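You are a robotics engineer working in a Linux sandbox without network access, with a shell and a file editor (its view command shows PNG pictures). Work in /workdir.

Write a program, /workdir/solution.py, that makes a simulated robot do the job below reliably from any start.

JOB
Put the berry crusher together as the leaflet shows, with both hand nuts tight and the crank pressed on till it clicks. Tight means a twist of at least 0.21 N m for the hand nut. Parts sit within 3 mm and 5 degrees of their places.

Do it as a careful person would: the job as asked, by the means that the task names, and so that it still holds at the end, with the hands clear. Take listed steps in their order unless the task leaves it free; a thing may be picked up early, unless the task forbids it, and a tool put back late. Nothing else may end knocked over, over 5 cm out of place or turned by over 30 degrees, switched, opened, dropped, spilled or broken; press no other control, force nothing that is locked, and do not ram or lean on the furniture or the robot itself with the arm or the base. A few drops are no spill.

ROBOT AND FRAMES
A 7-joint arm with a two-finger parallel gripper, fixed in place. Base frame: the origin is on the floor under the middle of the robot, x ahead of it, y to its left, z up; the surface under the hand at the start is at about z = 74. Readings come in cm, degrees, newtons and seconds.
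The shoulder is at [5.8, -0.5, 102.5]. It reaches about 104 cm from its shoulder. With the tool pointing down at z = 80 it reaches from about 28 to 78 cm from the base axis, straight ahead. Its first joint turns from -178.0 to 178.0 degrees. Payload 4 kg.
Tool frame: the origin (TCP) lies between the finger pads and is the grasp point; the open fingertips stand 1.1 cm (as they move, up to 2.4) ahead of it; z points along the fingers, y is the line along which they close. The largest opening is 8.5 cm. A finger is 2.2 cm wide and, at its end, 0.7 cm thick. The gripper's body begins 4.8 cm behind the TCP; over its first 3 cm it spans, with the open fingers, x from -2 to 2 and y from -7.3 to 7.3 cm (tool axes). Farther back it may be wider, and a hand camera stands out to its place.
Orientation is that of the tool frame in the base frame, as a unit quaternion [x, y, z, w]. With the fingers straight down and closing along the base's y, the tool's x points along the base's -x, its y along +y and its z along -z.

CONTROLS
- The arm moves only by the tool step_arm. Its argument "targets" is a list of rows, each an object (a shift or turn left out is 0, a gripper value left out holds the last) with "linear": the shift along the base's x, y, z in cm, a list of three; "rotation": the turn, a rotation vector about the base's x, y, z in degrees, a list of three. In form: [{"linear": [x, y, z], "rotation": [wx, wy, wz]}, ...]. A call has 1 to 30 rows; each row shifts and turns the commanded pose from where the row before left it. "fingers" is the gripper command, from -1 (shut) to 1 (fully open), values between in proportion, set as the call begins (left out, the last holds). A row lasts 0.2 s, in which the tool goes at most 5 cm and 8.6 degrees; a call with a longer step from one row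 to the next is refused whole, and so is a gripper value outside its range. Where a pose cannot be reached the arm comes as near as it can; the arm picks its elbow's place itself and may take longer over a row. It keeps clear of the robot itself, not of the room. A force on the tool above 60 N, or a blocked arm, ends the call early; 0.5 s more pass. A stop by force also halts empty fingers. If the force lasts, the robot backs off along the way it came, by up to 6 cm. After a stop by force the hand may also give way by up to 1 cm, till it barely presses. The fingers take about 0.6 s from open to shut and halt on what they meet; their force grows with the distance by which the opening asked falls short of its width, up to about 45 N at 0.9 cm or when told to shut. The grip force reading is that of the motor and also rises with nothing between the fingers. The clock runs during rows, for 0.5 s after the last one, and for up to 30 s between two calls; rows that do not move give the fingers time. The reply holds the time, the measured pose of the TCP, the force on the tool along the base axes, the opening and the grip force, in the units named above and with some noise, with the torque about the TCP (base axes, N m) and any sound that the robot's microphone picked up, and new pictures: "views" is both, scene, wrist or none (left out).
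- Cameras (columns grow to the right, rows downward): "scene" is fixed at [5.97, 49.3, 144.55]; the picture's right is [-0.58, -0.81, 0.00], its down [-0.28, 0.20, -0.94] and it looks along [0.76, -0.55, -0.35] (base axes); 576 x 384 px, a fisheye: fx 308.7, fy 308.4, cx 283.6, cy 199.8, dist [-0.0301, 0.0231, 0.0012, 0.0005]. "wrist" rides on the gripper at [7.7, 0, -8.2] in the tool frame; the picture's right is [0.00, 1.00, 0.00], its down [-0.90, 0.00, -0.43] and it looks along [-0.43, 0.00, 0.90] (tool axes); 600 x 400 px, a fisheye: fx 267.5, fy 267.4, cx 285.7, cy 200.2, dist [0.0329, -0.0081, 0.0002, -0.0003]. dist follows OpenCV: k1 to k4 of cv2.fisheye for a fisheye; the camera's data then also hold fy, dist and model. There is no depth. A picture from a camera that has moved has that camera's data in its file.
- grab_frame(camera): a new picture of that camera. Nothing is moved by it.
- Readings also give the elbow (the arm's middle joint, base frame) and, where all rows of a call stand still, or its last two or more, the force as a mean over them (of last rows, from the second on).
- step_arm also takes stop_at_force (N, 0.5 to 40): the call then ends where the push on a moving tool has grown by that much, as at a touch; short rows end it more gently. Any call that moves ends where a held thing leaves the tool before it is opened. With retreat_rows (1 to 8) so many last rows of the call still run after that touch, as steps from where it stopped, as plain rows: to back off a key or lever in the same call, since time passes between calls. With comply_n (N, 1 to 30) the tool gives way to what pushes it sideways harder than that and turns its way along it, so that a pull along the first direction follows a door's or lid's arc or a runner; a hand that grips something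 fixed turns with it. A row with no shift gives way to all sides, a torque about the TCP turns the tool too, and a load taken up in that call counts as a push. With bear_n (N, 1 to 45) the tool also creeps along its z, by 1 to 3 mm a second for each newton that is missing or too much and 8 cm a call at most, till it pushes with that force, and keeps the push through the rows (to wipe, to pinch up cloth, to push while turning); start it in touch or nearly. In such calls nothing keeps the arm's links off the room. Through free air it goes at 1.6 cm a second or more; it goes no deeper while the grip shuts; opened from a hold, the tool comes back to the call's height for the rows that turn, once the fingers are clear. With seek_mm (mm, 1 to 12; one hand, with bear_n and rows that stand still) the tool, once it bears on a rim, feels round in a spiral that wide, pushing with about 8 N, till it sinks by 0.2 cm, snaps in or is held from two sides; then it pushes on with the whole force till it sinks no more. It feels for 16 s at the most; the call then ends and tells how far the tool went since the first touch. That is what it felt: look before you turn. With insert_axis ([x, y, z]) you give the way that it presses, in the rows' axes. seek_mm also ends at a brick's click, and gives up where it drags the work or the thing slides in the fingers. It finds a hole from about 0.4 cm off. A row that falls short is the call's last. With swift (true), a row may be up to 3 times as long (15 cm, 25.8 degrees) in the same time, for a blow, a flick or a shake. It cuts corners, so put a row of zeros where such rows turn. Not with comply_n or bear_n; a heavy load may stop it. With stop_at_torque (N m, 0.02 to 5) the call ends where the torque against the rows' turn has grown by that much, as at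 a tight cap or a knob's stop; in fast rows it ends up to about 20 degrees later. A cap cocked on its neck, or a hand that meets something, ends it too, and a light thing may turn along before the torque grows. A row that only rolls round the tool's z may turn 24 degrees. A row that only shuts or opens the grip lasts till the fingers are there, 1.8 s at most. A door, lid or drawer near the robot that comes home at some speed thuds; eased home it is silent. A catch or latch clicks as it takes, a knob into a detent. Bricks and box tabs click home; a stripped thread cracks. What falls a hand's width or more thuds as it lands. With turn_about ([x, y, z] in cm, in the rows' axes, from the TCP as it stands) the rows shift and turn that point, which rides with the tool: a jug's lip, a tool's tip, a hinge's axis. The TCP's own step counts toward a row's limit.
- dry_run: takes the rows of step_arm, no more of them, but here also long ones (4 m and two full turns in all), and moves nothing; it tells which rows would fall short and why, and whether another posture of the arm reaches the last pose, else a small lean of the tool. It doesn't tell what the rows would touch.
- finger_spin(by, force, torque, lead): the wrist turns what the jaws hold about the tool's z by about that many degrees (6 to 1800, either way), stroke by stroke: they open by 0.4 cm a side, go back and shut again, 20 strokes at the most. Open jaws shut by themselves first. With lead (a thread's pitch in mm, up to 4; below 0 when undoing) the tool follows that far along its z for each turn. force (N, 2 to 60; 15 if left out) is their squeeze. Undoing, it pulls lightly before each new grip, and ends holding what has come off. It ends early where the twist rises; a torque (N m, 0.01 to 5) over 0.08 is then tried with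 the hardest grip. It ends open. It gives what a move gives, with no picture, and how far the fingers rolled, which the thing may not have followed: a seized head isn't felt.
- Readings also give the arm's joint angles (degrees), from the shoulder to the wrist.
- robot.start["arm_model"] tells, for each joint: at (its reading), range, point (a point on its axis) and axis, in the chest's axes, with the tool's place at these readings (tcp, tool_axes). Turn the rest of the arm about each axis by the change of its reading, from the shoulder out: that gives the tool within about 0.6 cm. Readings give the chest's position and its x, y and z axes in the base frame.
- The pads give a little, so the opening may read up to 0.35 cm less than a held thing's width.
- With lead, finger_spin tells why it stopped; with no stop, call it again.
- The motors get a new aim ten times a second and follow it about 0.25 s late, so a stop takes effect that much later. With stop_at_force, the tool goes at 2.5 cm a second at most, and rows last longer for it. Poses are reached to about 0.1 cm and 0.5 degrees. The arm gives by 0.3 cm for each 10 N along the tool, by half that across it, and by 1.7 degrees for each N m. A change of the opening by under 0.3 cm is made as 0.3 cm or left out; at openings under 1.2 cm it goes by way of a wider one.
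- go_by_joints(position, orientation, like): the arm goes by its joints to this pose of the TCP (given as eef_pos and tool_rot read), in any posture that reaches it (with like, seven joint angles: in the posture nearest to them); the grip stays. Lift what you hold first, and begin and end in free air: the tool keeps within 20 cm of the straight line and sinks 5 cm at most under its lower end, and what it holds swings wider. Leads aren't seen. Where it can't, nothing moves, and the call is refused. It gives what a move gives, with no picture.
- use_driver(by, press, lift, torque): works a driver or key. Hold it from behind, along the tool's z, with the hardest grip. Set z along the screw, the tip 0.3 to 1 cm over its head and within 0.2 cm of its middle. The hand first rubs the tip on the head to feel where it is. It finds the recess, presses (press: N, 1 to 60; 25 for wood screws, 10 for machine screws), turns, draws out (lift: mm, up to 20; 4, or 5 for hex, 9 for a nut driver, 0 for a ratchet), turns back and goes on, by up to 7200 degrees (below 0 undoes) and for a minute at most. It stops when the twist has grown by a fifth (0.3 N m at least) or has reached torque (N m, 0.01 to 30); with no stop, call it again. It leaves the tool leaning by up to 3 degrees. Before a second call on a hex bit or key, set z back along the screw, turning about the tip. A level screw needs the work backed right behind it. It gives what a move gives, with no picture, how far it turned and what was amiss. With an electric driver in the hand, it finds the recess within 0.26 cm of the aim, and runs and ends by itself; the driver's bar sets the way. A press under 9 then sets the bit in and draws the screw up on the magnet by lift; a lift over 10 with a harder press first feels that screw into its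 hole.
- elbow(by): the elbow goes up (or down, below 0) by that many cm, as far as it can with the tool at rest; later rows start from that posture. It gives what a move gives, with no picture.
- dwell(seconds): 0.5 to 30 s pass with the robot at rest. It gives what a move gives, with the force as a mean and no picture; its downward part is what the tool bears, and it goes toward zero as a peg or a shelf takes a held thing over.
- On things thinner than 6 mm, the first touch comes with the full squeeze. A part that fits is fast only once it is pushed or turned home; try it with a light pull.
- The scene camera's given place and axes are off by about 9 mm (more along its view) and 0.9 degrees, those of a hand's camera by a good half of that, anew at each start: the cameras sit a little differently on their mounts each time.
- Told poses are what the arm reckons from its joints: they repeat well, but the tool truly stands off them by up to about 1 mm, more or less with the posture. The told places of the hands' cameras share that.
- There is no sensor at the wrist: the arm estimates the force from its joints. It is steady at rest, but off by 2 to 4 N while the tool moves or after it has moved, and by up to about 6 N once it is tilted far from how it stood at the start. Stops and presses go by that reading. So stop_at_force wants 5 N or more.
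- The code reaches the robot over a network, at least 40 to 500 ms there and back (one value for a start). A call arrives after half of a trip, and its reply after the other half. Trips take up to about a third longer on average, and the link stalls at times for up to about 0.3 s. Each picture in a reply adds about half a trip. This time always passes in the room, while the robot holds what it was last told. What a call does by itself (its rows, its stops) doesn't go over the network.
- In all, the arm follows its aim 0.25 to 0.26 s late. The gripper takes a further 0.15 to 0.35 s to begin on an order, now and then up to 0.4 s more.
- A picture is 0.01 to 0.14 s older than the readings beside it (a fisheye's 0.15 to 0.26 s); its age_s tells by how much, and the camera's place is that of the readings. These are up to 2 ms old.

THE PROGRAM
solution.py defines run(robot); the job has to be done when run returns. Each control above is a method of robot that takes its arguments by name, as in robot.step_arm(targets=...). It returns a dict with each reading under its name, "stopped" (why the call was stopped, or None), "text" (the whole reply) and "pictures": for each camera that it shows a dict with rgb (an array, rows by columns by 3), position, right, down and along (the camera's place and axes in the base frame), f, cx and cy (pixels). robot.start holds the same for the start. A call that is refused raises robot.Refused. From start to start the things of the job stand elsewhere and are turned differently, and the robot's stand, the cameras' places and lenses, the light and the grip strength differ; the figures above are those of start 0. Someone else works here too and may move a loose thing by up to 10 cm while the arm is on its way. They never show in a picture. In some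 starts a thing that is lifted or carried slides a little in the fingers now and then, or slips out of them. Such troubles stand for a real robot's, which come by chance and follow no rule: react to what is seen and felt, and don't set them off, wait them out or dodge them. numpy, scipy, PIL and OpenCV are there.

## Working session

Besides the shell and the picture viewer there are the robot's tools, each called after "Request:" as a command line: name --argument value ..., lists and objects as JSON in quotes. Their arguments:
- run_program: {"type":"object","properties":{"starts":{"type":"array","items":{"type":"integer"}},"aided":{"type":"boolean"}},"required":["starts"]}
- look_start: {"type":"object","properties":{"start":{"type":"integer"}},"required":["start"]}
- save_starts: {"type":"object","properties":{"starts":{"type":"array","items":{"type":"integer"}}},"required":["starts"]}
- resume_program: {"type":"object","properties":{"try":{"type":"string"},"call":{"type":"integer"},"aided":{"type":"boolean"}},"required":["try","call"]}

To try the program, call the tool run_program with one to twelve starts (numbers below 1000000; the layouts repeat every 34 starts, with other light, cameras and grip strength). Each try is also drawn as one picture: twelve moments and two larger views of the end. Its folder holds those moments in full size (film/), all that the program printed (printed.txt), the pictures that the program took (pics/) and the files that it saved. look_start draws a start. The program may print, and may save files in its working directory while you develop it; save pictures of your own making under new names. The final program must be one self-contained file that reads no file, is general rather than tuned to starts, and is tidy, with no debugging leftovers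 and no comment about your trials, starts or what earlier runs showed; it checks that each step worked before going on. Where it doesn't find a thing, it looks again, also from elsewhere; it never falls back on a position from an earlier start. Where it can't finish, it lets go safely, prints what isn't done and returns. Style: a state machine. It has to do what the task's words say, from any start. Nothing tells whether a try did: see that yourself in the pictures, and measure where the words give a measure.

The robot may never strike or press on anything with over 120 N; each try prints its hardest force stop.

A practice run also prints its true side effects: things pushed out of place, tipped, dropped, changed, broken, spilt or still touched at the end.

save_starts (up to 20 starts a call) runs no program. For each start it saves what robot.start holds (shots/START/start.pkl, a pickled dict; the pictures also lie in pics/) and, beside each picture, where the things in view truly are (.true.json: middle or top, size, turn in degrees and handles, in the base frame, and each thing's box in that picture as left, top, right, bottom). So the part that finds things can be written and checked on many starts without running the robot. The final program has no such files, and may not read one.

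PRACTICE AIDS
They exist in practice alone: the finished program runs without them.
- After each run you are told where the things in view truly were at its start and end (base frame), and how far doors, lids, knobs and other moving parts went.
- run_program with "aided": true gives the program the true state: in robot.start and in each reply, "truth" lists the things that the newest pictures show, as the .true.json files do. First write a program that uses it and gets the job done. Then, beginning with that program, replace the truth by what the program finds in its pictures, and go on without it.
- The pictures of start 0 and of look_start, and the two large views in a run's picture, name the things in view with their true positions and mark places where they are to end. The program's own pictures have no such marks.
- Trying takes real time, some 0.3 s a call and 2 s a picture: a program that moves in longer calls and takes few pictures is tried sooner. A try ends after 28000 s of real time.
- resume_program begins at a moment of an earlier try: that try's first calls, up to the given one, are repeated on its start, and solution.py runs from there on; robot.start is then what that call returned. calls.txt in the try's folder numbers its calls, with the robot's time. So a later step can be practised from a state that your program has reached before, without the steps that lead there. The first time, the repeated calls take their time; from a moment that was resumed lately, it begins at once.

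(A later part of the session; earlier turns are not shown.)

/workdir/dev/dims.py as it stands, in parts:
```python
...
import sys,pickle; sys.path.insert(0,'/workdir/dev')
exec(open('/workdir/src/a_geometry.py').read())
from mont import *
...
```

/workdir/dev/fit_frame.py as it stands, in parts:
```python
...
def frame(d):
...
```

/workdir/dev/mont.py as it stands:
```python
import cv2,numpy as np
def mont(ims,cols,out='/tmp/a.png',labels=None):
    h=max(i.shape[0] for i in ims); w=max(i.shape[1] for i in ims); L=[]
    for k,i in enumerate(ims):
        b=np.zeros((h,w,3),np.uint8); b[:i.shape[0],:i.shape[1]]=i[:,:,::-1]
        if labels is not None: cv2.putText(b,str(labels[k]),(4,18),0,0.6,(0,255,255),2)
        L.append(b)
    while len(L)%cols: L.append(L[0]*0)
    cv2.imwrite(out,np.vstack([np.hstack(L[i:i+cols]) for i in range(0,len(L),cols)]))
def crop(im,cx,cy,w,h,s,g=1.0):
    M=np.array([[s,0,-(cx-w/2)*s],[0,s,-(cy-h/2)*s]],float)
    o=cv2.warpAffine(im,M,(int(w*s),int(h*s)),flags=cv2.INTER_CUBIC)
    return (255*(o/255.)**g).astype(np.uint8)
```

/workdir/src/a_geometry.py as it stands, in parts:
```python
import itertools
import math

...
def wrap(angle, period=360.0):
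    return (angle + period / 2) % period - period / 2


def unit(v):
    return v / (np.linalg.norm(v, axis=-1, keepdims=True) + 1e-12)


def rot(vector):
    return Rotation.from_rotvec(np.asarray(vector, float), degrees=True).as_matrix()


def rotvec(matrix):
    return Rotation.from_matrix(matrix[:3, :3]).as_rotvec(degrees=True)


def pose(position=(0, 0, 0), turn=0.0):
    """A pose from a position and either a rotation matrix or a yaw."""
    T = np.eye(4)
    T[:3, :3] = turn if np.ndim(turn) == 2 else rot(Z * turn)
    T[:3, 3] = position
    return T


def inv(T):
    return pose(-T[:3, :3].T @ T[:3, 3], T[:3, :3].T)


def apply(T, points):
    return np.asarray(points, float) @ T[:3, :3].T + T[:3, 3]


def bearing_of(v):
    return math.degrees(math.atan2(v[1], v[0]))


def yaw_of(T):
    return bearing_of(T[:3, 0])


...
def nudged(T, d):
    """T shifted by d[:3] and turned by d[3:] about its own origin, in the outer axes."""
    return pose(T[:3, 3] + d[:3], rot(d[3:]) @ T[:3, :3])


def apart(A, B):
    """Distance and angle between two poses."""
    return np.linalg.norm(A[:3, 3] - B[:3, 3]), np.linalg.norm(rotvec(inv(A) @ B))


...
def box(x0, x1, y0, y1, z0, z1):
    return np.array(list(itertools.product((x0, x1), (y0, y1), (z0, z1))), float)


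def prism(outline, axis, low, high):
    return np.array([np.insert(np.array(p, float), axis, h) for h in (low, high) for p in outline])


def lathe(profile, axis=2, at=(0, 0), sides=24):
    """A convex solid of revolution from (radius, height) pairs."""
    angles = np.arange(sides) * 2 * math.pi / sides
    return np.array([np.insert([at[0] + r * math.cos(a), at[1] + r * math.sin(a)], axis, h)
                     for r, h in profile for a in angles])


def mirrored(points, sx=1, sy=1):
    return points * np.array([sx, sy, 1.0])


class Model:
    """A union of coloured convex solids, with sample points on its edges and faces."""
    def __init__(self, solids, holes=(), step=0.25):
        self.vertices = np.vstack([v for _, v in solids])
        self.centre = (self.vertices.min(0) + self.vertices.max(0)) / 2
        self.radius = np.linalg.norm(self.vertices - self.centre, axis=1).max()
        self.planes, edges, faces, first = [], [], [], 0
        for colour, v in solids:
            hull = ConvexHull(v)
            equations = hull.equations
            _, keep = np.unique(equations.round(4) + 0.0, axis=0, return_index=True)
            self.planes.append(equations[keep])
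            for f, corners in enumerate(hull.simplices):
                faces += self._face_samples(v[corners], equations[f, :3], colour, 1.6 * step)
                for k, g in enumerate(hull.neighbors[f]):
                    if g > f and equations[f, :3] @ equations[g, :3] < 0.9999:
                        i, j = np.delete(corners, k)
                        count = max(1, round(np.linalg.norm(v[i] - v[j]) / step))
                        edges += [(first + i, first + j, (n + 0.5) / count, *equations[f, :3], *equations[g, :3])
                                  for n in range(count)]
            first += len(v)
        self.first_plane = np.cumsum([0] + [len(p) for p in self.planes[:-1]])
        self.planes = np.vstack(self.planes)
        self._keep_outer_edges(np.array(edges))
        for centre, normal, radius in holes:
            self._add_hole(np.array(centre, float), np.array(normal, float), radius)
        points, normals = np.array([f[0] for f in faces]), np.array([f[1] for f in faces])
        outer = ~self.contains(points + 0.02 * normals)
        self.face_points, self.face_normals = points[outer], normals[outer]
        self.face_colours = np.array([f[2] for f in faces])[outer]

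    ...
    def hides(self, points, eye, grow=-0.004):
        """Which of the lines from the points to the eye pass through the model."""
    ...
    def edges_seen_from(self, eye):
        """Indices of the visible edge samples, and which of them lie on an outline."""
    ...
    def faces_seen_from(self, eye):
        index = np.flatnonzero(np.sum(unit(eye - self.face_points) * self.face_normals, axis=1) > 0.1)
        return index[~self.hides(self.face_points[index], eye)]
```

View /tmp/a.png

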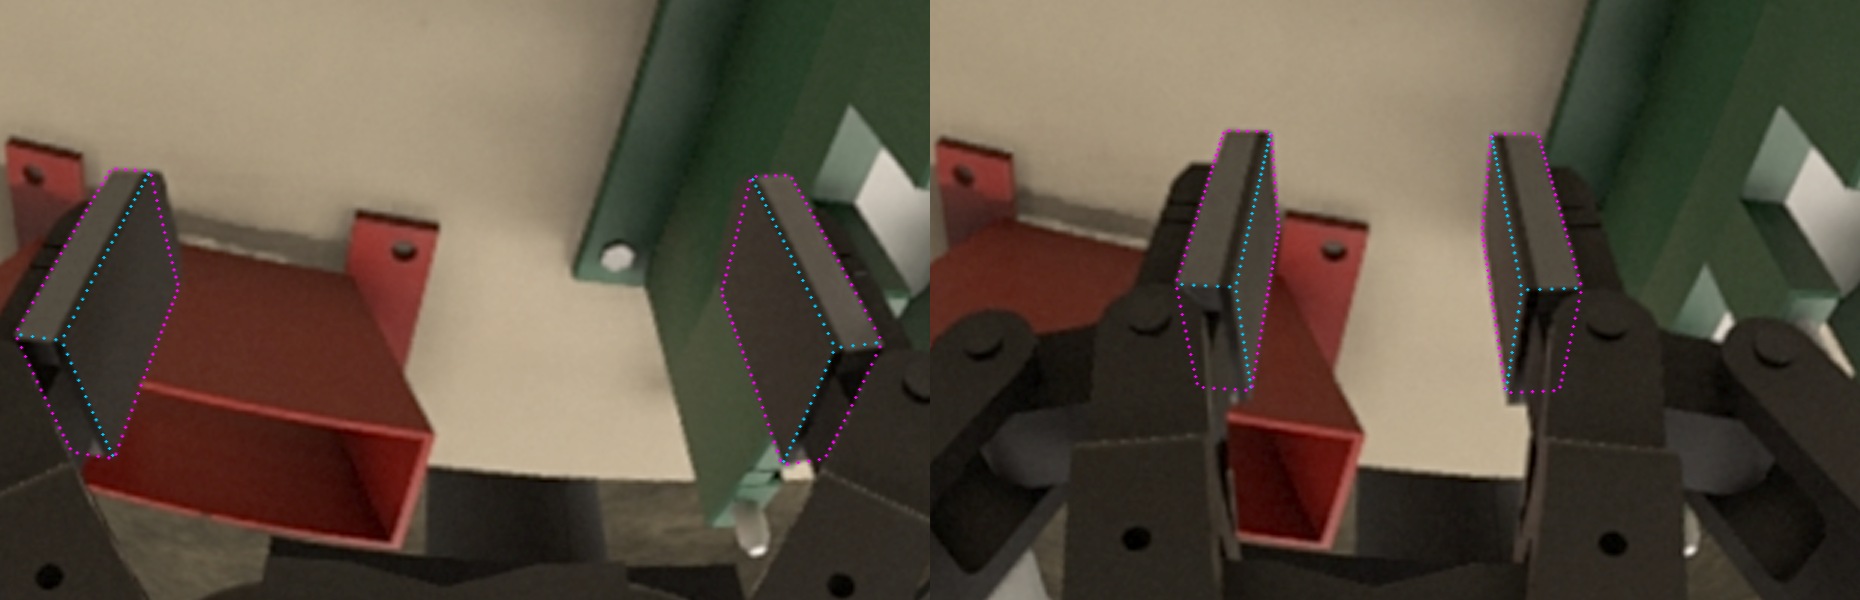

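```bash
cd /workdir
cat > src/b_models.py <<'EOF'
# ---------------------------------------------------------- the kit's shapes
# The frame's axes: x from the chute's low end to the back, y to the left, z up from the table.
# A loose part's origin is the middle of its foot; a roller's and the crank's lie on their axis.

WALL_Y, WALL_TOP = 5.3, 11.2
NOTCH_X, NOTCH_FLOOR = 2.35, 7.9
GROOVE_X, GROOVE_FLOOR = 5.5, 5.65
SHAFT_Z, STUD_TOP = 9.65, 13.4
SIGNS = (1, -1)
CORNERS = tuple(itertools.product(SIGNS, SIGNS))


def frame_model():
    solids = [('green', box(-8.47, 8.47, -8.55, 8.55, 0, 0.82)),
              ('steel', prism([(-10, 2.05), (6.02, 5.0), (6.02, 4.8), (-10, 1.85)], 1, -4.6, 4.6))]
    for sy in SIGNS:
        solids += [('green', mirrored(b, 1, sy)) for b in (
            box(-7.98, 7.98, 4.6, 6, 0.82, 5.72), box(-5.23, 5.23, 4.6, 6, 5.72, NOTCH_FLOOR),
            box(-1.05, 1.05, 4.6, 6, NOTCH_FLOOR, WALL_TOP))]
        solids.append(('steel', lathe([(0.4, WALL_TOP), (0.4, 13.25), (0.3, STUD_TOP)], 2, (0, sy * WALL_Y), 12)))
    for sx, sy in CORNERS:
        solids += [('green', mirrored(b, sx, sy)) for b in (
            box(3.65, 5.23, 4.6, 6, NOTCH_FLOOR, WALL_TOP), box(5.23, 5.77, 5.23, 6, 5.72, WALL_TOP),
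            box(5.77, 7.98, 4.6, 6, 5.72, WALL_TOP))]
        solids.append(('steel', lathe([(0.4, WALL_TOP), (0.4, 12.27), (0.2, 12.7)], 2, (sx * 6.9, sy * WALL_Y), 12)))
        solids.append(('steel', lathe([(0.58, 0.82), (0.58, 1.3)], 2, (sx * 6.8, sy * 7.39), 6)))
    return Model(solids, step=0.4)


def bearing_model():
    solids = [('brass', prism([(-1.05, 0), (1.05, 0), (1.26, 0.35), (1.26, 1.15), (-1.26, 1.15), (-1.26, 0.35)],
                              0, -0.71, 0.71))]
    cheek = prism([(0.66, 1.15), (1.26, 1.15), (1.26, 3.4), (0.84, 3.4), (0.66, 2.93)], 0, -0.75, 0.75)
    flange = prism([(0.88, 0), (1, 0), (1, 3.4), (0.75, 3.4), (0.75, 0.45)], 1, 0.84, 1.56)
    solids += [('brass', mirrored(cheek, 1, sy)) for sy in SIGNS]
    return Model(solids + [('brass', mirrored(flange, sx, sy)) for sx, sy in CORNERS], step=0.17)


def board_model():
    return Model([('white', box(-0.225, 0.225, -5.17, 5.17, 0, 5.55))], step=0.25)


def roller_model(colour, long_end):
    shaft = [(0.5, -long_end), (0.6, 0.15 - long_end), (0.6, 8.0), (0.5, 8.15)]
    return Model([(colour, lathe([(2.19, -4.16), (2.19, 4.16)], 1)), ('steel', lathe(shaft, 1))], step=0.35)


def keeper_model():
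    feet = [('steel', mirrored(box(-0.48, 0.48, 1.8, 2.95, 0, 0.97), 1, sy)) for sy in SIGNS]
    return Model([('steel', box(-0.9, 0.9, -4.59, 4.59, 0.97, 1.9))] + feet, [((0, 0, 1.9), Z, 0.46)], step=0.25)


def nut_model():
    lobe = np.vstack([lathe([(0.42, 1.38), (0.42, 2.6)], 2, (0.955, 0), 16),
                      prism([(0, 0), (0.863, 0.627), (0.863, -0.627)], 2, 1.38, 2.6)])
    lobes = [('black', lobe @ rot(Z * 72 * k)) for k in range(5)]
    return Model([('brass', lathe([(0.85, 0), (0.85, 1.38)]))] + lobes, step=0.17)


def hopper_model():
    solids = []
    for s in SIGNS:
        solids += [('red', v) for v in (
            mirrored(prism([(-5.3, 0.7), (5.3, 0.7), (8.5, 7.2), (-8.5, 7.2)], 1, 3.5, 3.8), 1, s),
            mirrored(prism([(5, 0.7), (5.3, 0.7), (8.5, 7.2), (8.2, 7.2)], 1, -3.5, 3.5), s, 1),
            mirrored(box(5.05, 7.97, -6.38, 6.38, 0, 0.7), s, 1))]
    return Model(solids, [((sx * 6.9, sy * WALL_Y, 0.7), Z, 0.47) for sx, sy in CORNERS], step=0.45)


def crank_model():
    """The bore opens toward +y, the arm hangs down and the handle points toward -y."""
    handle = [(0.7, -1.4), (1.0, -3.75), (0.97, -4.9), (0.58, -5.4)]
    return Model([('red', lathe([(1.3, -1.4), (1.3, 1.4)], 1)), ('red', box(-0.735, 0.735, -1.4, -0.65, -6.5, 0)),
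                  ('wood', lathe(handle, 1, (0, -5.7)))], [((0, 1.4, 0), Y, 0.78)], step=0.22)


def cradle_model():
    solids = [('wood', box(-6.17, 6.17, -6.15, 6.15, 0, 0.6))]
    for sy in SIGNS:
        solids += [('wood', mirrored(b, 1, sy)) for b in (
            box(-6.17, 6.17, 4.8, 6, 0.6, 2.6), box(-3.07, 3.07, 4.8, 6, 2.6, 3.6),
            box(4.53, 6.17, 4.8, 6, 2.6, 3.6), box(-6.17, -4.53, 4.8, 6, 2.6, 3.6))]
    return Model(solids, step=0.5)


def rest_model():
    return Model([('wood', b) for b in (
        box(-3, 3, -3.4, 2.55, 0, 0.8), box(-2.38, 2.38, -0.47, 1.35, 0.8, 7),
        box(1.39, 2.38, -0.47, 1.35, 7, 7.8), box(-2.38, -1.39, -0.47, 1.35, 7, 7.8))], step=0.35)


def stand_model():
    return Model([('wood', box(-3.7, 3.7, -4.47, 4.47, 0, 2.4))], step=0.4)


def leaflet_model():
    sheet = prism([(0, 0), (14.5, 26.3), (14.8, 26.1), (0.3, 0)], 1, -21, 21)
    return Model([('white', sheet)], step=1.2)


def group_model(*members):
    """One model from several (model, pose) pairs."""
    return Model([(colour, apply(T, v)) for model, T in members for colour, v in model.solids], step=0.4)


# --------------------------------------------------------------- the gripper

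FULL_OPENING = 8.5


def fingertip(width):
    """How far the fingertips stand ahead of the tool's origin; they swing on an arc."""
    return math.sqrt(5.75 ** 2 - (width / 2 - 0.55) ** 2) - 3.27


def pad_solids(width):
    tip = fingertip(width)
    outline = [(s * x, tip - back) for s in SIGNS for x, back in ((1.1, 3.85), (1.1, 0.48), (0.6, 0))]
    return [('black', mirrored(prism(outline, 1, width / 2, width / 2 + 0.67), 1, s)) for s in SIGNS]


@functools.lru_cache(maxsize=None)
def pads_model(width):
    return Model(pad_solids(width), step=0.15)


@functools.lru_cache(maxsize=None)
def linkage_model(width):
    """The hand without its pads, and without the camera."""
    half, tip, shut = width / 2, fingertip(width), 1 - width / FULL_OPENING
    knuckle = (6.9 - 0.7 * shut, -8.7 + 2.4 * shut)
    back = prism([(half + 0.67, tip - 0.5), (half + 1.35, tip - 1.1), (half + 1.9, tip - 4), (half + 0.67, tip - 4)],
                 0, -0.8, 0.8)
    links = prism([(half + 0.1, tip - 3.9), (half + 1.6, tip - 3.6), (half + 3.2, tip - 4.9), knuckle, (4.3, -10),
                   (0.7, -8)], 0, -2, 2)
    solids = [('black', mirrored(v, 1, s)) for v in (back, links) for s in SIGNS]
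    return Model(solids + [('black', box(-2, 2, -3, 3, -10, -6.2))], step=0.8)


@functools.lru_cache(maxsize=None)
def hand_points(width):
    """Points on the skin of the whole hand, in the tool frame."""
    housing = Model([('black', v) for v in (
        lathe([(4.2, -9), (4.6, -14), (4.6, -30)], 2, sides=12), box(-6.2, -3, -2.5, 2.5, -13.5, -7.8),
        box(3, 9.2, -4.6, 4.6, -18, -12), prism([(6.4, -8.6), (9.6, -7.2), (11, -10), (8, -12), (3, -12)], 1, -3, 3))],
        step=1.3)
    pads = Model(pad_solids(width), step=0.45)
    return np.vstack([p for m in (housing, linkage_model(width), pads) for p in (m.points, m.face_points, m.vertices)])


EOF
python3 - <<'EOF'
s=open('/workdir/src/a_geometry.py').read()
s=s.replace("import itertools\n","import functools\nimport itertools\n").replace("        self.vertices = np.vstack([v for _, v in solids])\n","        self.solids = solids\n        self.vertices = np.vstack([v for _, v in solids])\n")
open('/workdir/src/a_geometry.py','w').write(s)
EOF
cat > src/c_vision.py <<'EOF'
# -------------------------------------------------------------------- vision

def soft(value, low, high):
    """0 at low, 1 at high, linear in between."""
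    return np.clip((value - low) / (high - low), 0, 1)


def sample(image, uv):
    flat = uv.reshape(-1, uv.shape[-2], 2).astype(np.float32)
    got = cv2.remap(image, flat[..., 0], flat[..., 1], cv2.INTER_LINEAR, borderMode=cv2.BORDER_REPLICATE)
    return got.reshape(uv.shape[:-1] + image.shape[2:])


def told_camera(picture):
    axes = np.array([picture['right'], picture['down'], picture['along']], float).T
    return pose(picture['position'], Rotation.from_matrix(axes).as_matrix())


class Rig:
    """What is known of the hand's camera and of the table under it."""

    def __init__(self, picture, tool):
        self.told = inv(tool) @ told_camera(picture)
        self.camera = self.told.copy()
        self.table_z = 74.0
        self.table_colour = None


class View:
    """One picture of the hand's camera."""
    BINS = 8

    def __init__(self, rig, picture, width):
        self.rig, self.width = rig, round(min(max(width, 0.0), FULL_OPENING), 1)
        self.tool = told_camera(picture) @ inv(rig.told)
        self.focal = np.array([picture['f'], picture.get('fy', picture['f'])])
        self.middle = np.array([picture['cx'], picture['cy']])
        self.distortion = np.array(picture.get('dist', np.zeros(4)), float)
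        self.rgb = np.asarray(picture['rgb'])
        self.size = np.array(self.rgb.shape[1::-1])

    @property
    def camera(self):
        return self.tool @ self.rig.camera

    def _stretch(self, angle):
        k, a2 = self.distortion, angle * angle
        return 1 + a2 * (k[0] + a2 * (k[1] + a2 * (k[2] + a2 * k[3])))

    def project(self, points):
        p = apply(inv(self.camera), points)
        radius = np.hypot(p[..., 0], p[..., 1]) + 1e-9
        angle = np.minimum(np.arctan2(radius, p[..., 2]), 1.7)
        return self.middle + self.focal * p[..., :2] * (angle * self._stretch(angle) / radius)[..., None]

    def on_level(self, uv, z):
        """Where the rays through these pixels meet a level plane."""
        p = (np.asarray(uv, float) - self.middle) / self.focal
        bent = np.linalg.norm(p, axis=-1, keepdims=True) + 1e-9
        angle = bent
        for _ in range(5):
            angle = bent / self._stretch(angle)
        ray = np.concatenate([p * np.sin(angle) / bent, np.cos(angle)], axis=-1) @ self.camera[:3, :3].T
        eye = self.camera[:3, 3]
        return eye + ray * (z - eye[2]) / np.minimum(ray[..., 2:], -1e-3)

    def shows(self, points, others=(), hand_margin=0.06):
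        """Which points are in the picture and hidden neither by the hand nor by the other things."""
        uv = self.project(points)
        seen = ((uv > 5) & (uv < self.size - 6)).all(axis=1)
        seen &= np.linalg.norm((uv - self.middle) / self.focal, axis=1) < 1.07
        blockers = [(model, T, -0.03) for model, T in others]
        if hand_margin is not None:
            blockers += [(pads_model(self.width), self.tool, hand_margin),
                         (linkage_model(self.width), self.tool, hand_margin + 0.1)]
        for model, T, grow in blockers:
            if seen.any():
                back = inv(T)
                seen[seen] = ~model.hides(apply(back, points[seen]), apply(back, self.camera[:3, 3]), grow)
        return seen

    @functools.cached_property
    def table(self):
        """The colour of the bare table in this picture."""
        pixels = self.rgb[:self.size[1] * 2 // 3:4, ::4].reshape(-1, 3).astype(np.float32) + 1
        tint = np.log(pixels[:, [0, 2]] / pixels[:, 1:2])
        bright = pixels[:, 1] > 0.6 * np.percentile(pixels[:, 1], 90)
        if self.rig.table_colour is None:
            like = bright & (tint[:, 0] - tint[:, 1] > 0.15) & (np.abs(tint[:, 0] - 0.08) < 0.2)
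        else:
            known = np.log(self.rig.table_colour[[0, 2]] / self.rig.table_colour[1])
            like = bright & (np.linalg.norm(tint - known, axis=1) < 0.08)
        if like.sum() < 300:
            return np.median(pixels[bright], axis=0) if self.rig.table_colour is None else self.rig.table_colour
        return np.median(pixels[like], axis=0)

    @functools.cached_property
    def image(self):
        """Brightness and two stressed colour differences, on a scale where the table is 1."""
        rgb = cv2.GaussianBlur(self.rgb.astype(np.float32), (0, 0), 0.6) / self.table.astype(np.float32)
        mix = np.array([[0.3, 0.5, 0.2], [1.0, -1.0, 0.0], [0.6, 0.6, -1.2]], np.float32)
        return cv2.transform(rgb, mix)

    @functools.cached_property
    def colours(self):
        """For each colour of the kit, how much each pixel looks like it."""
        rgb = cv2.GaussianBlur(self.rgb.astype(np.float32), (0, 0), 0.9) / self.table.astype(np.float32) + 0.03
        red, blue = np.log(rgb[..., 0] / rgb[..., 1]), np.log(rgb[..., 2] / rgb[..., 1])
        light = rgb[..., 1]
        plain = soft(np.abs(red + 0.03), 0.2, 0.12)
        grey = soft(blue, 0.04, 0.11) * plain
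        return {'green': soft(red, -0.15, -0.3),
                'red': soft(red, 0.25, 0.45) * soft(blue, -0.3, -0.15),
                'brass': soft(blue, -0.2, -0.4) * soft(red, 0.6, 0.45),
                'wood': soft(red - blue, 0.05, 0.14) * soft(blue, -0.55, -0.4) * soft(red, 0.4, 0.3),
                'black': soft(light, 0.62, 0.48) * soft(blue, -0.06, 0.03) * plain,
                'steel': grey * soft(light, 0.3, 0.45),
                'white': grey * soft(light, 0.45, 0.65),
                'table': soft(np.hypot(red, blue), 0.14, 0.07) * soft(light, 0.35, 0.55)}

    @functools.cached_property
    def edge_maps(self):
        """For each direction, how clearly an edge with that normal runs near each pixel."""
        image = cv2.GaussianBlur(self.image, (0, 0), 0.7)
        gx, gy = cv2.Sobel(image, cv2.CV_32F, 1, 0) / 8, cv2.Sobel(image, cv2.CV_32F, 0, 1) / 8
        c, s = np.sum(gx * gx - gy * gy, axis=2), 2 * np.sum(gx * gy, axis=2)
        strength = np.sqrt(np.hypot(c, s))
        clear = soft(strength, 0.01, 0.045)
        maps = []
        for k in range(self.BINS):
            double = 2 * math.pi * k / self.BINS
            agree = (c * math.cos(double) + s * math.sin(double)) / (strength ** 2 + 1e-9)
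            maps.append(cv2.GaussianBlur(clear * soft(agree, 0.3, 0.85), (0, 0), 1.0))
        return np.array(maps)


class Outline:
    """The edges and faces of a model that one view should show."""

    def __init__(self, view, model, T, others=(), hand_margin=0.06):
        self.view, self.model, self.T, self.context = view, model, T, (others, hand_margin)
        self.eye = apply(inv(T), view.camera[:3, 3])
        index, outer = model.edges_seen_from(self.eye)
        seen = view.shows(apply(T, model.points[index]), others, hand_margin)
        self.share = seen.mean() if len(seen) else 0.0
        index, self.outer = index[seen], outer[seen]
        self.local = model.points[index]
        self.points = apply(T, self.local)
        self.uv = view.project(self.points)
        along = unit(view.project(apply(T, self.local + 0.01 * model.tangents[index])) - self.uv)
        self.normals = along[:, ::-1] * [1, -1]
        self.weights = np.where(self.outer, 1.0, 0.3)

    @functools.cached_property
    def faces(self):
        index = self.model.faces_seen_from(self.eye)
        index = index[::len(index) // 150 + 1]
        index = index[self.view.shows(apply(self.T, self.model.face_points[index]), *self.context)]
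        return self.model.face_points[index], self.model.face_colours[index]

    def _pixels(self, local, poses):
        uv = self.view.project(np.einsum('pij,nj->pni', poses[:, :3, :3], local) + poses[:, None, :3, 3])
        return np.clip(np.rint(uv), 0, self.view.size - 1).astype(int).transpose(2, 0, 1)

    def edge_scores(self, poses):
        """How well the edges match at each of these poses near its own, from 0 to 1."""
        some = slice(None, None, len(self.local) // 160 + 1)
        u, v = self._pixels(self.local[some], poses)
        direction = np.arctan2(self.normals[some, 1], self.normals[some, 0]) / math.pi
        found = self.view.edge_maps[np.rint(direction * View.BINS).astype(int) % View.BINS, v, u]
        return found @ self.weights[some] / self.weights[some].sum()

    def colour_scores(self, poses):
        local, colours = self.faces
        if not len(local):
            return np.zeros(len(poses))
        u, v = self._pixels(local, poses)
        return sum(self.view.colours[c][v[:, colours == c], u[:, colours == c]].sum(axis=1)
                   for c in set(colours)) / len(local)

    def offsets(self, reach):
        """Pixels from each sample to the nearest clear edge along its normal, and that edge's weight."""
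        steps = np.arange(-reach - 1, reach + 1.01, 0.5)
        line = self.uv[:, None] + steps[:, None] * self.normals[:, None]
        side = self.normals[:, None, ::-1] * [1, -1]
        profile = sum(sample(self.view.image, line + k * side) for k in (-1, 0, 1)) / 3
        slope = np.linalg.norm(profile[:, 2:] - profile[:, :-2], axis=2)
        peaks = (slope[:, 1:-1] >= slope[:, :-2]) & (slope[:, 1:-1] > slope[:, 2:])
        appeal = peaks * np.sqrt(slope[:, 1:-1]) * np.exp(-(steps[2:-2] / reach) ** 2)
        row, best = np.arange(len(slope)), appeal.argmax(axis=1) + 1
        before, top, after = slope[row, best - 1], slope[row, best], slope[row, best + 1]
        offset = steps[1:-1][best] + np.clip(0.25 * (before - after) / np.minimum(before - 2 * top + after, -1e-6),
                                             -0.25, 0.25)
        return offset, soft(top, 0.012, 0.05) * peaks.any(axis=1) * self.weights

    def slopes(self, origin, axes):
        """Pixels along the normals for each cm and degree that the thing moves about origin, in those axes."""
        push = np.stack([np.sum((self.view.project(self.points + 0.01 * a) - self.uv) * self.normals, axis=1)
                         for a in np.eye(3)], axis=1) / 0.01
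        return np.hstack([push @ axes, np.radians(np.cross(self.points - origin, push)) @ axes])


def robust_step(slopes, offsets, weights, prior, drift, reach):
    """A least-squares step that discounts stray edges; prior holds each unknown's spread about -drift."""
    stiffness, step = 1 / np.square(prior), np.zeros(len(prior))
    for scale in np.geomspace(reach, max(0.45, reach / 4), 6):
        w = weights / (1 + ((offsets - slopes @ step) / scale) ** 2) ** 2
        step = np.linalg.solve(slopes.T @ (slopes * w[:, None]) + np.diag(stiffness),
                               slopes.T @ (w * offsets) - stiffness * drift)
    return step


ON_TABLE = (1.0, 1.0, 0.001, 0.001, 0.001, 20.0)


def refine(views, model, T, spread, others=(), reaches=(4, 3, 2, 2), axes=np.eye(3), hand_margin=0.06):
    """Fit a model's pose to the edges in the views; spread is how far it may shift and turn in those axes."""
    drift = np.zeros(6)
    for reach in reaches:
        outlines = [o for o in (Outline(v, model, T, others, hand_margin) for v in views) if len(o.uv) > 5]
        if not outlines:
            break
        offsets, weights = np.concatenate([o.offsets(reach) for o in outlines], axis=1)
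        slopes = np.vstack([o.slopes(T[:3, 3], axes) for o in outlines])
        step = robust_step(slopes, offsets, weights, np.array(spread, float), drift, reach)
        drift += step
        T = nudged(T, np.r_[axes @ step[:3], axes @ step[3:]])
    return T


def agreement(views, model, T, others=(), hand_margin=0.06):
    """The shares of a model's outline and of its colours that the views bear out, and how much of it they show."""
    outlines = [o for o in (Outline(v, model, T, others, hand_margin) for v in views) if o.outer.sum() > 8]
    if not outlines:
        return 0.0, 0.0, 0.0
    hits = []
    for o in outlines:
        offset, weight = o.offsets(2.5)
        hits.append(((np.abs(offset) < 1.0) * np.minimum(1, 2 * weight))[o.outer])
    counts = [len(h) for h in hits]
    colour = np.average([o.colour_scores(T[None])[0] for o in outlines], weights=counts)
    return np.concatenate(hits).mean(), colour, max(o.share for o in outlines)


def search(views, model, starts, shifts, others=(), hand_margin=0.06):
    """Try each start pose at each shift. Gives (score, pose) for each start's best shift, the best first."""
    results = []
    for T in starts:
        poses = np.repeat(T[None], len(shifts), axis=0)
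        poses[:, :3, 3] += shifts
        total, weight = np.zeros(len(shifts)), 0.15
        for o in (Outline(v, model, T, others, hand_margin) for v in views):
            if len(o.uv) > 10:
                total += o.share * (o.edge_scores(poses) + 0.7 * o.colour_scores(poses))
                weight += o.share
        results.append((total.max() / weight, poses[total.argmax()]))
    return sorted(results, key=lambda r: -r[0])


def level_grid(reach, step):
    ticks = np.arange(-reach, reach + step / 2, step)
    return np.array([(x, y, 0) for x in ticks for y in ticks])


def find_pads(views):
    """Shift the camera on its mount until the finger pads are where the pictures show them."""
    rig, ticks = views[0].rig, np.arange(-1.5, 1.51, 0.15)
    shifts = np.array(list(itertools.product(ticks, repeat=3)))
    poses, total = np.repeat(np.eye(4)[None], len(shifts), axis=0), 0
    poses[:, :3, 3] = shifts
    for view in views:
        o = Outline(view, pads_model(view.width), view.tool, [(linkage_model(view.width), view.tool)], None)
        total = total + o.edge_scores(view.tool @ poses) + 0.5 * o.colour_scores(view.tool @ poses)
    rig.camera[:3, 3] -= shifts[np.argmax(total)]


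def calibrate(views, frame_model_, frame, reaches=(7, 5, 4, 3, 2, 2, 2)):
    """Fit the camera's mount and the frame's pose together, to the edges of the frame and the pads."""
    rig = views[0].rig
    prior = np.r_[np.full(3, 1.0), np.full(3, 2.0), 2, 2, 1, 0.02, 0.02, 10, np.full(3 * len(views), 0.012)]
    drift = np.zeros(len(prior))
    for reach in reaches:
        blocks, measured = [], []
        for i, view in enumerate(views):
            tool = view.tool
            for o in (Outline(view, frame_model_, nudged(frame, np.r_[drift[12 + 3 * i:15 + 3 * i], 0, 0, 0])),
                      Outline(view, pads_model(view.width), tool, [(linkage_model(view.width), tool)], None)):
                if len(o.uv) < 10:
                    continue
                block = np.zeros((len(o.uv), len(prior)))
                block[:, :6] = -o.slopes(view.camera[:3, 3], tool[:3, :3])
                offsets, weights = o.offsets(reach)
                if o.model is frame_model_:
                    block[:, 6:12] = o.slopes(frame[:3, 3], np.eye(3))
                    block[:, 12 + 3 * i:15 + 3 * i] = block[:, 6:9]
                else:
                    weights = weights * o.outer
                blocks.append(block)
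                measured.append((offsets, weights))
        step = robust_step(np.vstack(blocks), *np.concatenate(measured, axis=1), prior, drift, reach)
        drift += step
        rig.camera, frame = nudged(rig.camera, step[:6]), nudged(frame, step[6:12])
    return frame


def colour_patches(view, colour, z, least_area):
    """Patches of a colour, as seen on a level plane: (middle, area in cm2), the largest first."""
    mask = (view.colours[colour] > 0.5).astype(np.uint8)
    count, labels, stats, middles = cv2.connectedComponentsWithStats(mask)
    found = []
    for k in np.flatnonzero(stats[1:, cv2.CC_STAT_AREA] >= 10) + 1:
        middle, right, below = view.on_level(middles[k] + [[0, 0], [1, 0], [0, 1]], z)
        area = stats[k, cv2.CC_STAT_AREA] * np.linalg.norm(np.cross(right - middle, below - middle))
        if area >= least_area and np.linalg.norm(middle - view.camera[:3, 3]) < 110:
            found.append((middle, area))
    return sorted(found, key=lambda f: -f[1])


EOF
cat > src/d_arm.py <<'EOF'
# ----------------------------------------------------------------------- arm

DOWN = np.diag([1.0, -1.0, -1.0])


def pointing_down(position, heading, pitch=0.0):
    """A tool pose with the camera toward heading; pitch swings the fingers away from the camera's side."""
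    return pose(position, rot(Z * heading) @ rot(Y * pitch) @ DOWN)


class Kinematics:
    """The arm's joints, to tell beforehand which poses it reaches with its elbow up."""
    STRETCH = 71.8

    def __init__(self, start):
        model = start['arm_model']
        chest = pose(start['chest position'], np.array(start['chest axes'], float).T)
        self.zero, self.limits = np.array(model['at']), np.array(model['range'])
        self.points, self.axes = apply(chest, model['point']), unit(np.array(model['axis']) @ chest[:3, :3].T)
        self.tool = chest @ pose(model['tcp'], Rotation.from_matrix(np.array(model['tool_axes']).T).as_matrix())
        self.shoulder = np.array([*self.points[0, :2], self.points[1, 2]])
        self.hand_length = (self.tool[:3, 3] - self.points[5]) @ self.tool[:3, 2]

    def forward(self, joints):
        turns = rot(self.axes * (joints - self.zero)[:, None])
        T, points, axes = np.eye(4), [], []
        for point, axis, turn in zip(self.points, self.axes, turns):
            points.append(apply(T, point))
            axes.append(T[:3, :3] @ axis)
            T = T @ pose(point - turn @ point, turn)
        T = T @ self.tool
        axes = np.array(axes)
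        return T, np.hstack([np.radians(np.cross(axes, T[:3, 3] - np.array(points))), axes]).T

    def azimuth(self, position):
        return bearing_of(position - self.shoulder)

    def radius(self, position):
        return np.linalg.norm((position - self.shoulder)[:2])

    def stretch(self, T):
        return np.linalg.norm(T[:3, 3] - self.hand_length * T[:3, 2] - self.shoulder)

    def joints(self, T):
        """The joint angles for a pose, or None where one would come near its end."""
        if self.stretch(T) > self.STRETCH + 0.5:
            return None
        azimuth = self.azimuth(T[:3, 3])
        q = np.array([azimuth, 45, 0, 75, 0, 60, wrap(yaw_of(T) - azimuth)], float)
        free = [0, 1, 3, 4, 5, 6]
        for _ in range(25):
            now, slopes = self.forward(q)
            error = np.r_[T[:3, 3] - now[:3, 3], rotvec(T[:3, :3] @ now[:3, :3].T)]
            if np.abs(error).max() < 0.05:
                q[6] = wrap(q[6])
                room = np.minimum(q - self.limits[:, 0], self.limits[:, 1] - q)
                return q if (room > [10, 10, 10, 6, 100, 5, 14]).all() and q[5] > 12 else None
            step = np.linalg.lstsq(slopes[:, free], error, rcond=None)[0]
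            q[free] += step * min(1.0, 25 / np.abs(step).max())
        return None

    def leaned_to_reach(self, T):
        """The pose, with the fingers swung outward as far as it takes to reach it."""
        axis = rot(Z * self.azimuth(T[:3, 3])) @ -Y
        for lean in np.arange(0, 45, 0.5):
            leaned = pose(T[:3, 3], rot(axis * lean) @ T[:3, :3])
            if self.stretch(leaned) <= self.STRETCH:
                break
        return leaned

    def _polar(self, T):
        p, azimuth = T[:3, 3], self.azimuth(T[:3, 3])
        swing = np.cross(-Z, T[:3, 2])
        swing = unit(swing) * math.degrees(math.acos(min(1.0, -T[2, 2])))
        heading = yaw_of(rot(-swing) @ T[:3, :3])
        return np.r_[self.radius(p), azimuth, p[2], wrap(heading - azimuth), (rot(-Z * azimuth) @ swing)[:2]]

    def _pose(self, polar):
        radius, azimuth, z, roll, *swing = polar
        outward = rot(Z * azimuth)
        position = np.r_[(self.shoulder + radius * outward[:, 0])[:2], z]
        return pose(position, outward @ rot([*swing, 0]) @ rot(Z * roll) @ DOWN)

    def route(self, start, goal, height, inner=60.0):
        """Poses that go up to a height, round the shoulder at no more than the inner radius, and down."""
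        a, b = self._polar(start), self._polar(goal)
        top_a, top_b = a.copy(), b.copy()
        top_a[2], top_b[2] = max(a[2], height), max(b[2], height)
        in_a, in_b = top_a.copy(), top_b.copy()
        if abs(a[1] - b[1]) > 12 or abs(a[3] - b[3]) > 45:
            in_a[0], in_b[0] = min(a[0], inner), min(b[0], inner)
        corners, poses = [a, top_a, in_a, in_b, top_b, b], []
        for p, q in zip(corners, corners[1:]):
            change = np.abs(q - p)
            count = math.ceil(max(math.hypot(change[0], change[2], math.radians(change[1]) * max(p[0], q[0])) / 3.5,
                                  (change[1] + change[3]) / 7.5, change[4:].max() / 4) - 1e-3)
            poses += [self.leaned_to_reach(self._pose(p + (q - p) * (k + 1) / count)) for k in range(count)]
        return poses[:-1] + [goal]


class Blocked(Exception):
    """A move through free air met something or fell short."""


class Arm:
    """Moves and readings. The tool's pose is kept in line with the camera's told place."""

    def __init__(self, robot):
        self.robot, self.kinematics = robot, Kinematics(robot.start)
        self.correction, self.heard = np.zeros(6), ''
        self._note(robot.start)
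        self.rig = Rig(robot.start['pictures']['wrist'], self.tool)
        self.aim = self.tool

    def _note(self, reply):
        self.reply, self.width = reply, reply['width']
        self.reading = pose(reply['eef_pos'], Rotation.from_quat(reply['tool_rot']).as_matrix())
        self.force = np.array(reply.get('mean force', reply['wrist_force']), float)
        self.heard += ' '.join(line for line in reply['text'].lower().splitlines() if 'click' in line or 'crack' in line)
        return reply

    @property
    def tool(self):
        return nudged(self.reading, self.correction)

    def call(self, control, **arguments):
        """A control that moves the arm in its own way."""
        reply = self._note(getattr(self.robot, control)(**arguments))
        self.aim = self.tool
        return reply

    def look(self):
        """A picture, once the arm has come to rest."""
        reply = self._note(self.robot.step_arm(targets=[{}], views='wrist'))
        view = View(self.rig, reply['pictures']['wrist'], self.width)
        self.correction = np.r_[view.tool[:3, 3] - self.reading[:3, 3],
                                rotvec(view.tool[:3, :3] @ self.reading[:3, :3].T)]
        self.aim = self.tool
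        return view

    def follow(self, poses, pace=4.5, **options):
        """Go through the poses, by at most pace cm a row. Gives the reason if the robot stopped."""
        rows, last = [], self.aim
        for T in poses:
            shift, turn = T[:3, 3] - last[:3, 3], rotvec(T[:3, :3] @ last[:3, :3].T)
            count = max(1, math.ceil(max(np.linalg.norm(shift) / pace, np.linalg.norm(turn) / 8.4) - 1e-6))
            rows += [{'linear': (shift / count).tolist(), 'rotation': (turn / count).tolist()}] * count
            last = T
        for k in range(0, len(rows), 30):
            reply = self._note(self.robot.step_arm(targets=rows[k:k + 30], **options))
            why = reply['stopped'] or ('out of reach' if 'out of reach' in reply['text'] else None)
            if why:
                self.aim = self.tool
                return why
        self.aim = last
        return None

    def move(self, *poses, pace=4.5):
        """A move through free air."""
        self.aim = self.tool
        why = self.follow(poses, pace)
        distance, angle = apart(self.tool, poses[-1])
        if distance > 1.0 or angle > 4:
            raise Blocked(why or 'the arm fell short')

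    def settle(self, T):
        """Make up what the last move left short of T."""
        for _ in range(2):
            distance, angle = apart(self.tool, T)
            if distance > 0.025 or angle > 0.25:
                self.move(T, pace=1.0)

    def shifted(self, shift):
        return pose(self.aim[:3, 3] + shift, self.aim[:3, :3])

    def raise_elbow(self):
        if abs(self.reply['joint angles'][2]) > 20:
            self.call('elbow', by=15)

    def fingers(self, width):
        command = float(np.clip(2 * width / FULL_OPENING - 1, -1, 1))
        self._note(self.robot.step_arm(targets=[{}], fingers=command))


EOF
cat > build.sh <<'EOF'
#!/bin/bash
# build.sh [extra dev file ...]: solution.py from src/ (+ dev tails)
cd /workdir; cat src/*.py "$@" > solution.py; python3 -m py_compile solution.py
EOF
chmod +x build.sh
cat > dev/t_survey.py <<'EOF'
def run(robot):
    import pickle,time
    arm=Arm(robot); K=arm.kinematics; rig=arm.rig; FR=frame_model(); log=[]
    def look(name):
        v=arm.look(); log.append((name,arm.reply['pictures']['wrist'],arm.width,arm.reading)); return v
    def go(T,h=0):
        arm.move(*K.route(arm.tool,T,h)); arm.raise_elbow()
    v0=View(rig,robot.start['pictures']['wrist'],arm.width); log.append(('start',robot.start['pictures']['wrist'],arm.width,arm.reading))
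    p=colour_patches(v0,'green',80,20); print(p[:3])
    c=p[0][0] if p else np.array([55.,0,80]); az=K.azimuth(c)
    T=pointing_down(K.shoulder*[1,1,0]+rot(Z*az)@[min(K.radius(c),58)-6,0,106],az,-12)
    arm.call('go_by_joints',position=T[:3,3].tolist(),orientation=Rotation.from_matrix(T[:3,:3]).as_quat().tolist(),like=K.joints(T).tolist())
    v=look('over'); t0=time.time()
    find_pads([v0,v]); c=colour_patches(v,'green',80,20)[0][0]; c[2]=74
    m=np.argwhere(v.colours['green']>0.5)[:,::-1]; P=v.on_level(m,80); P=P[np.linalg.norm((P-c)[:,:2],axis=1)<22]; c[:2]=(np.percentile(P,3,axis=0)+np.percentile(P,97,axis=0))[:2]/2
    res=search([v],FR,[pose(c,az+y) for y in np.arange(-60,61,3)],level_grid(4,0.4))
    F=refine([v],FR,res[0][1],(2,2,1,.1,.1,10),reaches=(6,5,4,3,2)); print('frame',F[:3,3].round(2),yaw_of(F),res[0][0],agreement([v],FR,F),time.time()-t0)
    views=[v]
    for h,pt,d in ((-100,10,23),(-40,-15,22),(15,8,22),(100,10,23),(60,-20,22)):
        R=pointing_down([0,0,0],yaw_of(F)+h,pt); cam=R@rig.camera
        T=pose(apply(F,[0,0,11.5])-cam[:3,2]*d-cam[:3,3],R[:3,:3])
        if K.joints(T) is None: print('unreach',h); T=K.leaned_to_reach(T)
        go(T); views.append(look('cal'))
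    t0=time.time(); F=calibrate(views,FR,F); d=inv(rig.told)@rig.camera
    print('frame',F[:3,3].round(3),round(yaw_of(F),2),agreement(views,FR,F),'mount',d[:3,3].round(3),rotvec(d).round(2),time.time()-t0)
    for x,y in ((4,34),(-16,28),(-18,0),(-16,-32),(4,-38),(6,-14),(6,12)):
        p=apply(F,[x,y,31]); az=K.azimuth(p); r=min(max(K.radius(p),34),62)
        T=K.leaned_to_reach(pointing_down(K.shoulder*[1,1,0]+rot(Z*az)@[r,0,p[2]],yaw_of(F),-14))
        if K.joints(T) is None: print('unreach',x,y); continue
        go(T); look('survey')
    print(arm.reply['joint angles'])
    pickle.dump(dict(log=log,F=F,camera=rig.camera,told=rig.told),open('survey.pkl','wb'))
EOF
./build.sh dev/t_survey.py; cat > dev/lib.py <<'EOF'
import glob,pickle,sys,json,time
sys.path.insert(0,'/workdir/dev')
for _f in sorted(glob.glob('/workdir/src/*.py')): exec(compile(open(_f).read(),_f,'exec'))
from mont import *
np.set_printoptions(suppress=True,precision=3,linewidth=180)
EOF
cd dev; python3 -c "
from lib import *
for s in range(34):
    st=pickle.load(open(f'../shots/{s}/start.pkl','rb')); K=Kinematics(st)
    T=pose(st['eef_pos'],Rotation.from_quat(st['tool_rot']).as_matrix())
    rig=Rig(st['pictures']['wrist'],T); v=View(rig,st['pictures']['wrist'],8.5); t=time.time(); find_pads([v])
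    print(s,v.table,(rig.camera-rig.told)[:3,3],[(p.round(0),round(a)) for p,a in colour_patches(v,'green',80,20)[:2]],K.joints(pointing_down([55,10,90],30,10)) if s<2 else '',round(K.hand_length,2))
"
```

```text
0 [206. 182. 141.] [-0.15  0.15 -0.15] [(array([59.,  3., 80.]), 135), (array([ 56., -10.,  80.]), 119)] [13.184 40.069  0.    76.799  3.018 72.728 15.692] 30.95
1 [182. 171. 141.] [ 0.3   0.3  -0.45] [(array([68., -9., 80.]), 125), (array([64.,  4., 80.]), 94)] [13.198 40.073  0.    76.78   3.017 72.754 15.668] 30.95
2 [179. 171. 136.] [-0.75  0.15  1.5 ] [(array([58., -2., 80.]), 64), (array([ 55., -14.,  80.]), 47)]  30.95
3 [149. 139. 119.] [-0.15 -0.15 -0.15] [(array([ 64., -10.,  80.]), 121), (array([59.,  2., 80.]), 53)]  30.95
4 [158. 144. 117.] [ 0.15  0.   -0.15] [(array([ 61., -14.,  80.]), 67), (array([63., -2., 80.]), 66)]  30.95
5 [161. 147. 124.] [0.  0.  0.6] [(array([ 57., -12.,  80.]), 52), (array([108.,  -3.,  80.]), 44)]  30.95
6 [159. 147. 113.] [0.   0.45 1.2 ] [(array([35., 39., 80.]), 137), (array([45., 31., 80.]), 108)]  30.95
7 [172. 157. 127.] [-0.15  0.   -0.15] [(array([49., 32., 80.]), 84), (array([56., 22., 80.]), 80)]  30.95
8 [154. 148. 119.] [ 0.15 -0.9  -0.15] [(array([57.,  1., 80.]), 50), (array([55., 13., 80.]), 48)]  30.95
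9 [149. 135. 114.] [-0.15  0.3   0.  ] [(array([56.,  8., 80.]), 67), (array([57., -5., 80.]), 51)]  30.95
10 [170. 159. 130.] [ 0.15 -0.3  -0.6 ] [(array([57., 13., 80.]), 93), (array([56.,  1., 80.]), 55)]  30.95
11 [210. 194. 169.] [-0.15  0.   -0.3 ] [(array([65.,  8., 80.]), 95)]  30.95
12 [157. 142. 116.] [0.  0.6 0.3] [(array([ 53., -16.,  80.]), 117), (array([ 53., -29.,  80.]), 93)]  30.95
13 [159. 145. 118.] [-0.45  0.15  1.35] [(array([ 54., -29.,  80.]), 68), (array([ 45., -37.,  80.]), 63)]  30.95
14 [143. 138. 116.] [ 0.15  0.15 -0.45] [(array([ 63., -14.,  80.]), 116), (array([58., -2., 80.]), 68)]  30.95
15 [197. 186. 148.] [ 0.    0.15 -0.15] [(array([53., -3., 80.]), 66), (array([ 52., -15.,  80.]), 61)]  30.95
16 [181. 163. 129.] [ 1.05 -0.3  -1.05] [(array([62., -5., 80.]), 152), (array([64.,  8., 80.]), 142)]  30.95
17 [173.  160.5 128. ] [-0.6  -0.15  1.05] [(array([ 62., -15.,  80.]), 113), (array([61., -2., 80.]), 81)]  30.95
18 [184. 178. 152.] [-0.6   0.15  0.15] [(array([52., -2., 80.]), 44), (array([ 53., -14.,  80.]), 36)]  30.95
19 [175. 163. 131.] [-0.15  0.15  0.45] [(array([63., -9., 80.]), 130), (array([57.,  4., 80.]), 63)]  30.95
20 [206. 192. 157.] [ 0.    0.45 -0.75] [(array([58.,  8., 80.]), 101), (array([56., -5., 80.]), 83)]  30.95
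21 [169. 153. 124.] [ 0.   -0.15  0.  ] [(array([57., -2., 80.]), 72), (array([ 57., -14.,  80.]), 55)]  30.95
22 [188. 175. 140.] [ 0.3  -0.15  0.15] [(array([51.,  9., 80.]), 106), (array([54., -5., 80.]), 105)]  30.95
23 [178. 156. 129.] [ 0.75  0.3  -0.9 ] [(array([65.,  0., 80.]), 85), (array([67., 13., 80.]), 78)]  30.95
24 [232. 213. 179.] [ 0.15  0.   -0.75] [(array([53.,  0., 80.]), 95), (array([54., 13., 80.]), 87)]  30.95
25 [172. 154. 126.] [ 0.3  -0.3  -0.45] [(array([ 57., -15.,  80.]), 49), (array([57., -3., 80.]), 47)]  30.95
26 [179. 165. 140.] [-0.45  0.3   0.3 ] [(array([ 63., -15.,  80.]), 116), (array([59., -1., 80.]), 84)]  30.95
27 [162. 146. 113.] [ 0.    0.75 -0.15] [(array([61., -2., 80.]), 47), (array([ 62., -14.,  80.]), 44)]  30.95
28 [167. 150. 119.] [ 0.   -0.45  0.45] [(array([53.,  1., 80.]), 110), (array([54., 13., 80.]), 96)]  30.95
29 [158. 148. 118.] [-0.15  0.45  0.15] [(array([ 58., -16.,  80.]), 338)]  30.95
30 [199. 189. 153.] [-0.3   0.   -0.75] [(array([57., -9., 80.]), 46), (array([57.,  3., 80.]), 46)]  30.95
31 [172. 163. 131.] [-0.15 -0.3   0.  ] [(array([ 43., -38.,  80.]), 49), (array([ 35., -47.,  80.]), 44)]  30.95
32 [191. 173. 141.] [ 0.   -0.15  0.6 ] [(array([57., -9., 80.]), 116), (array([57.,  3., 80.]), 92)]  30.95
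33 [239. 209. 162.] [ 0.3   0.15 -0.6 ] [(array([76., 89., 80.]), 52), (array([48., 24., 80.]), 46)]  30.95
```

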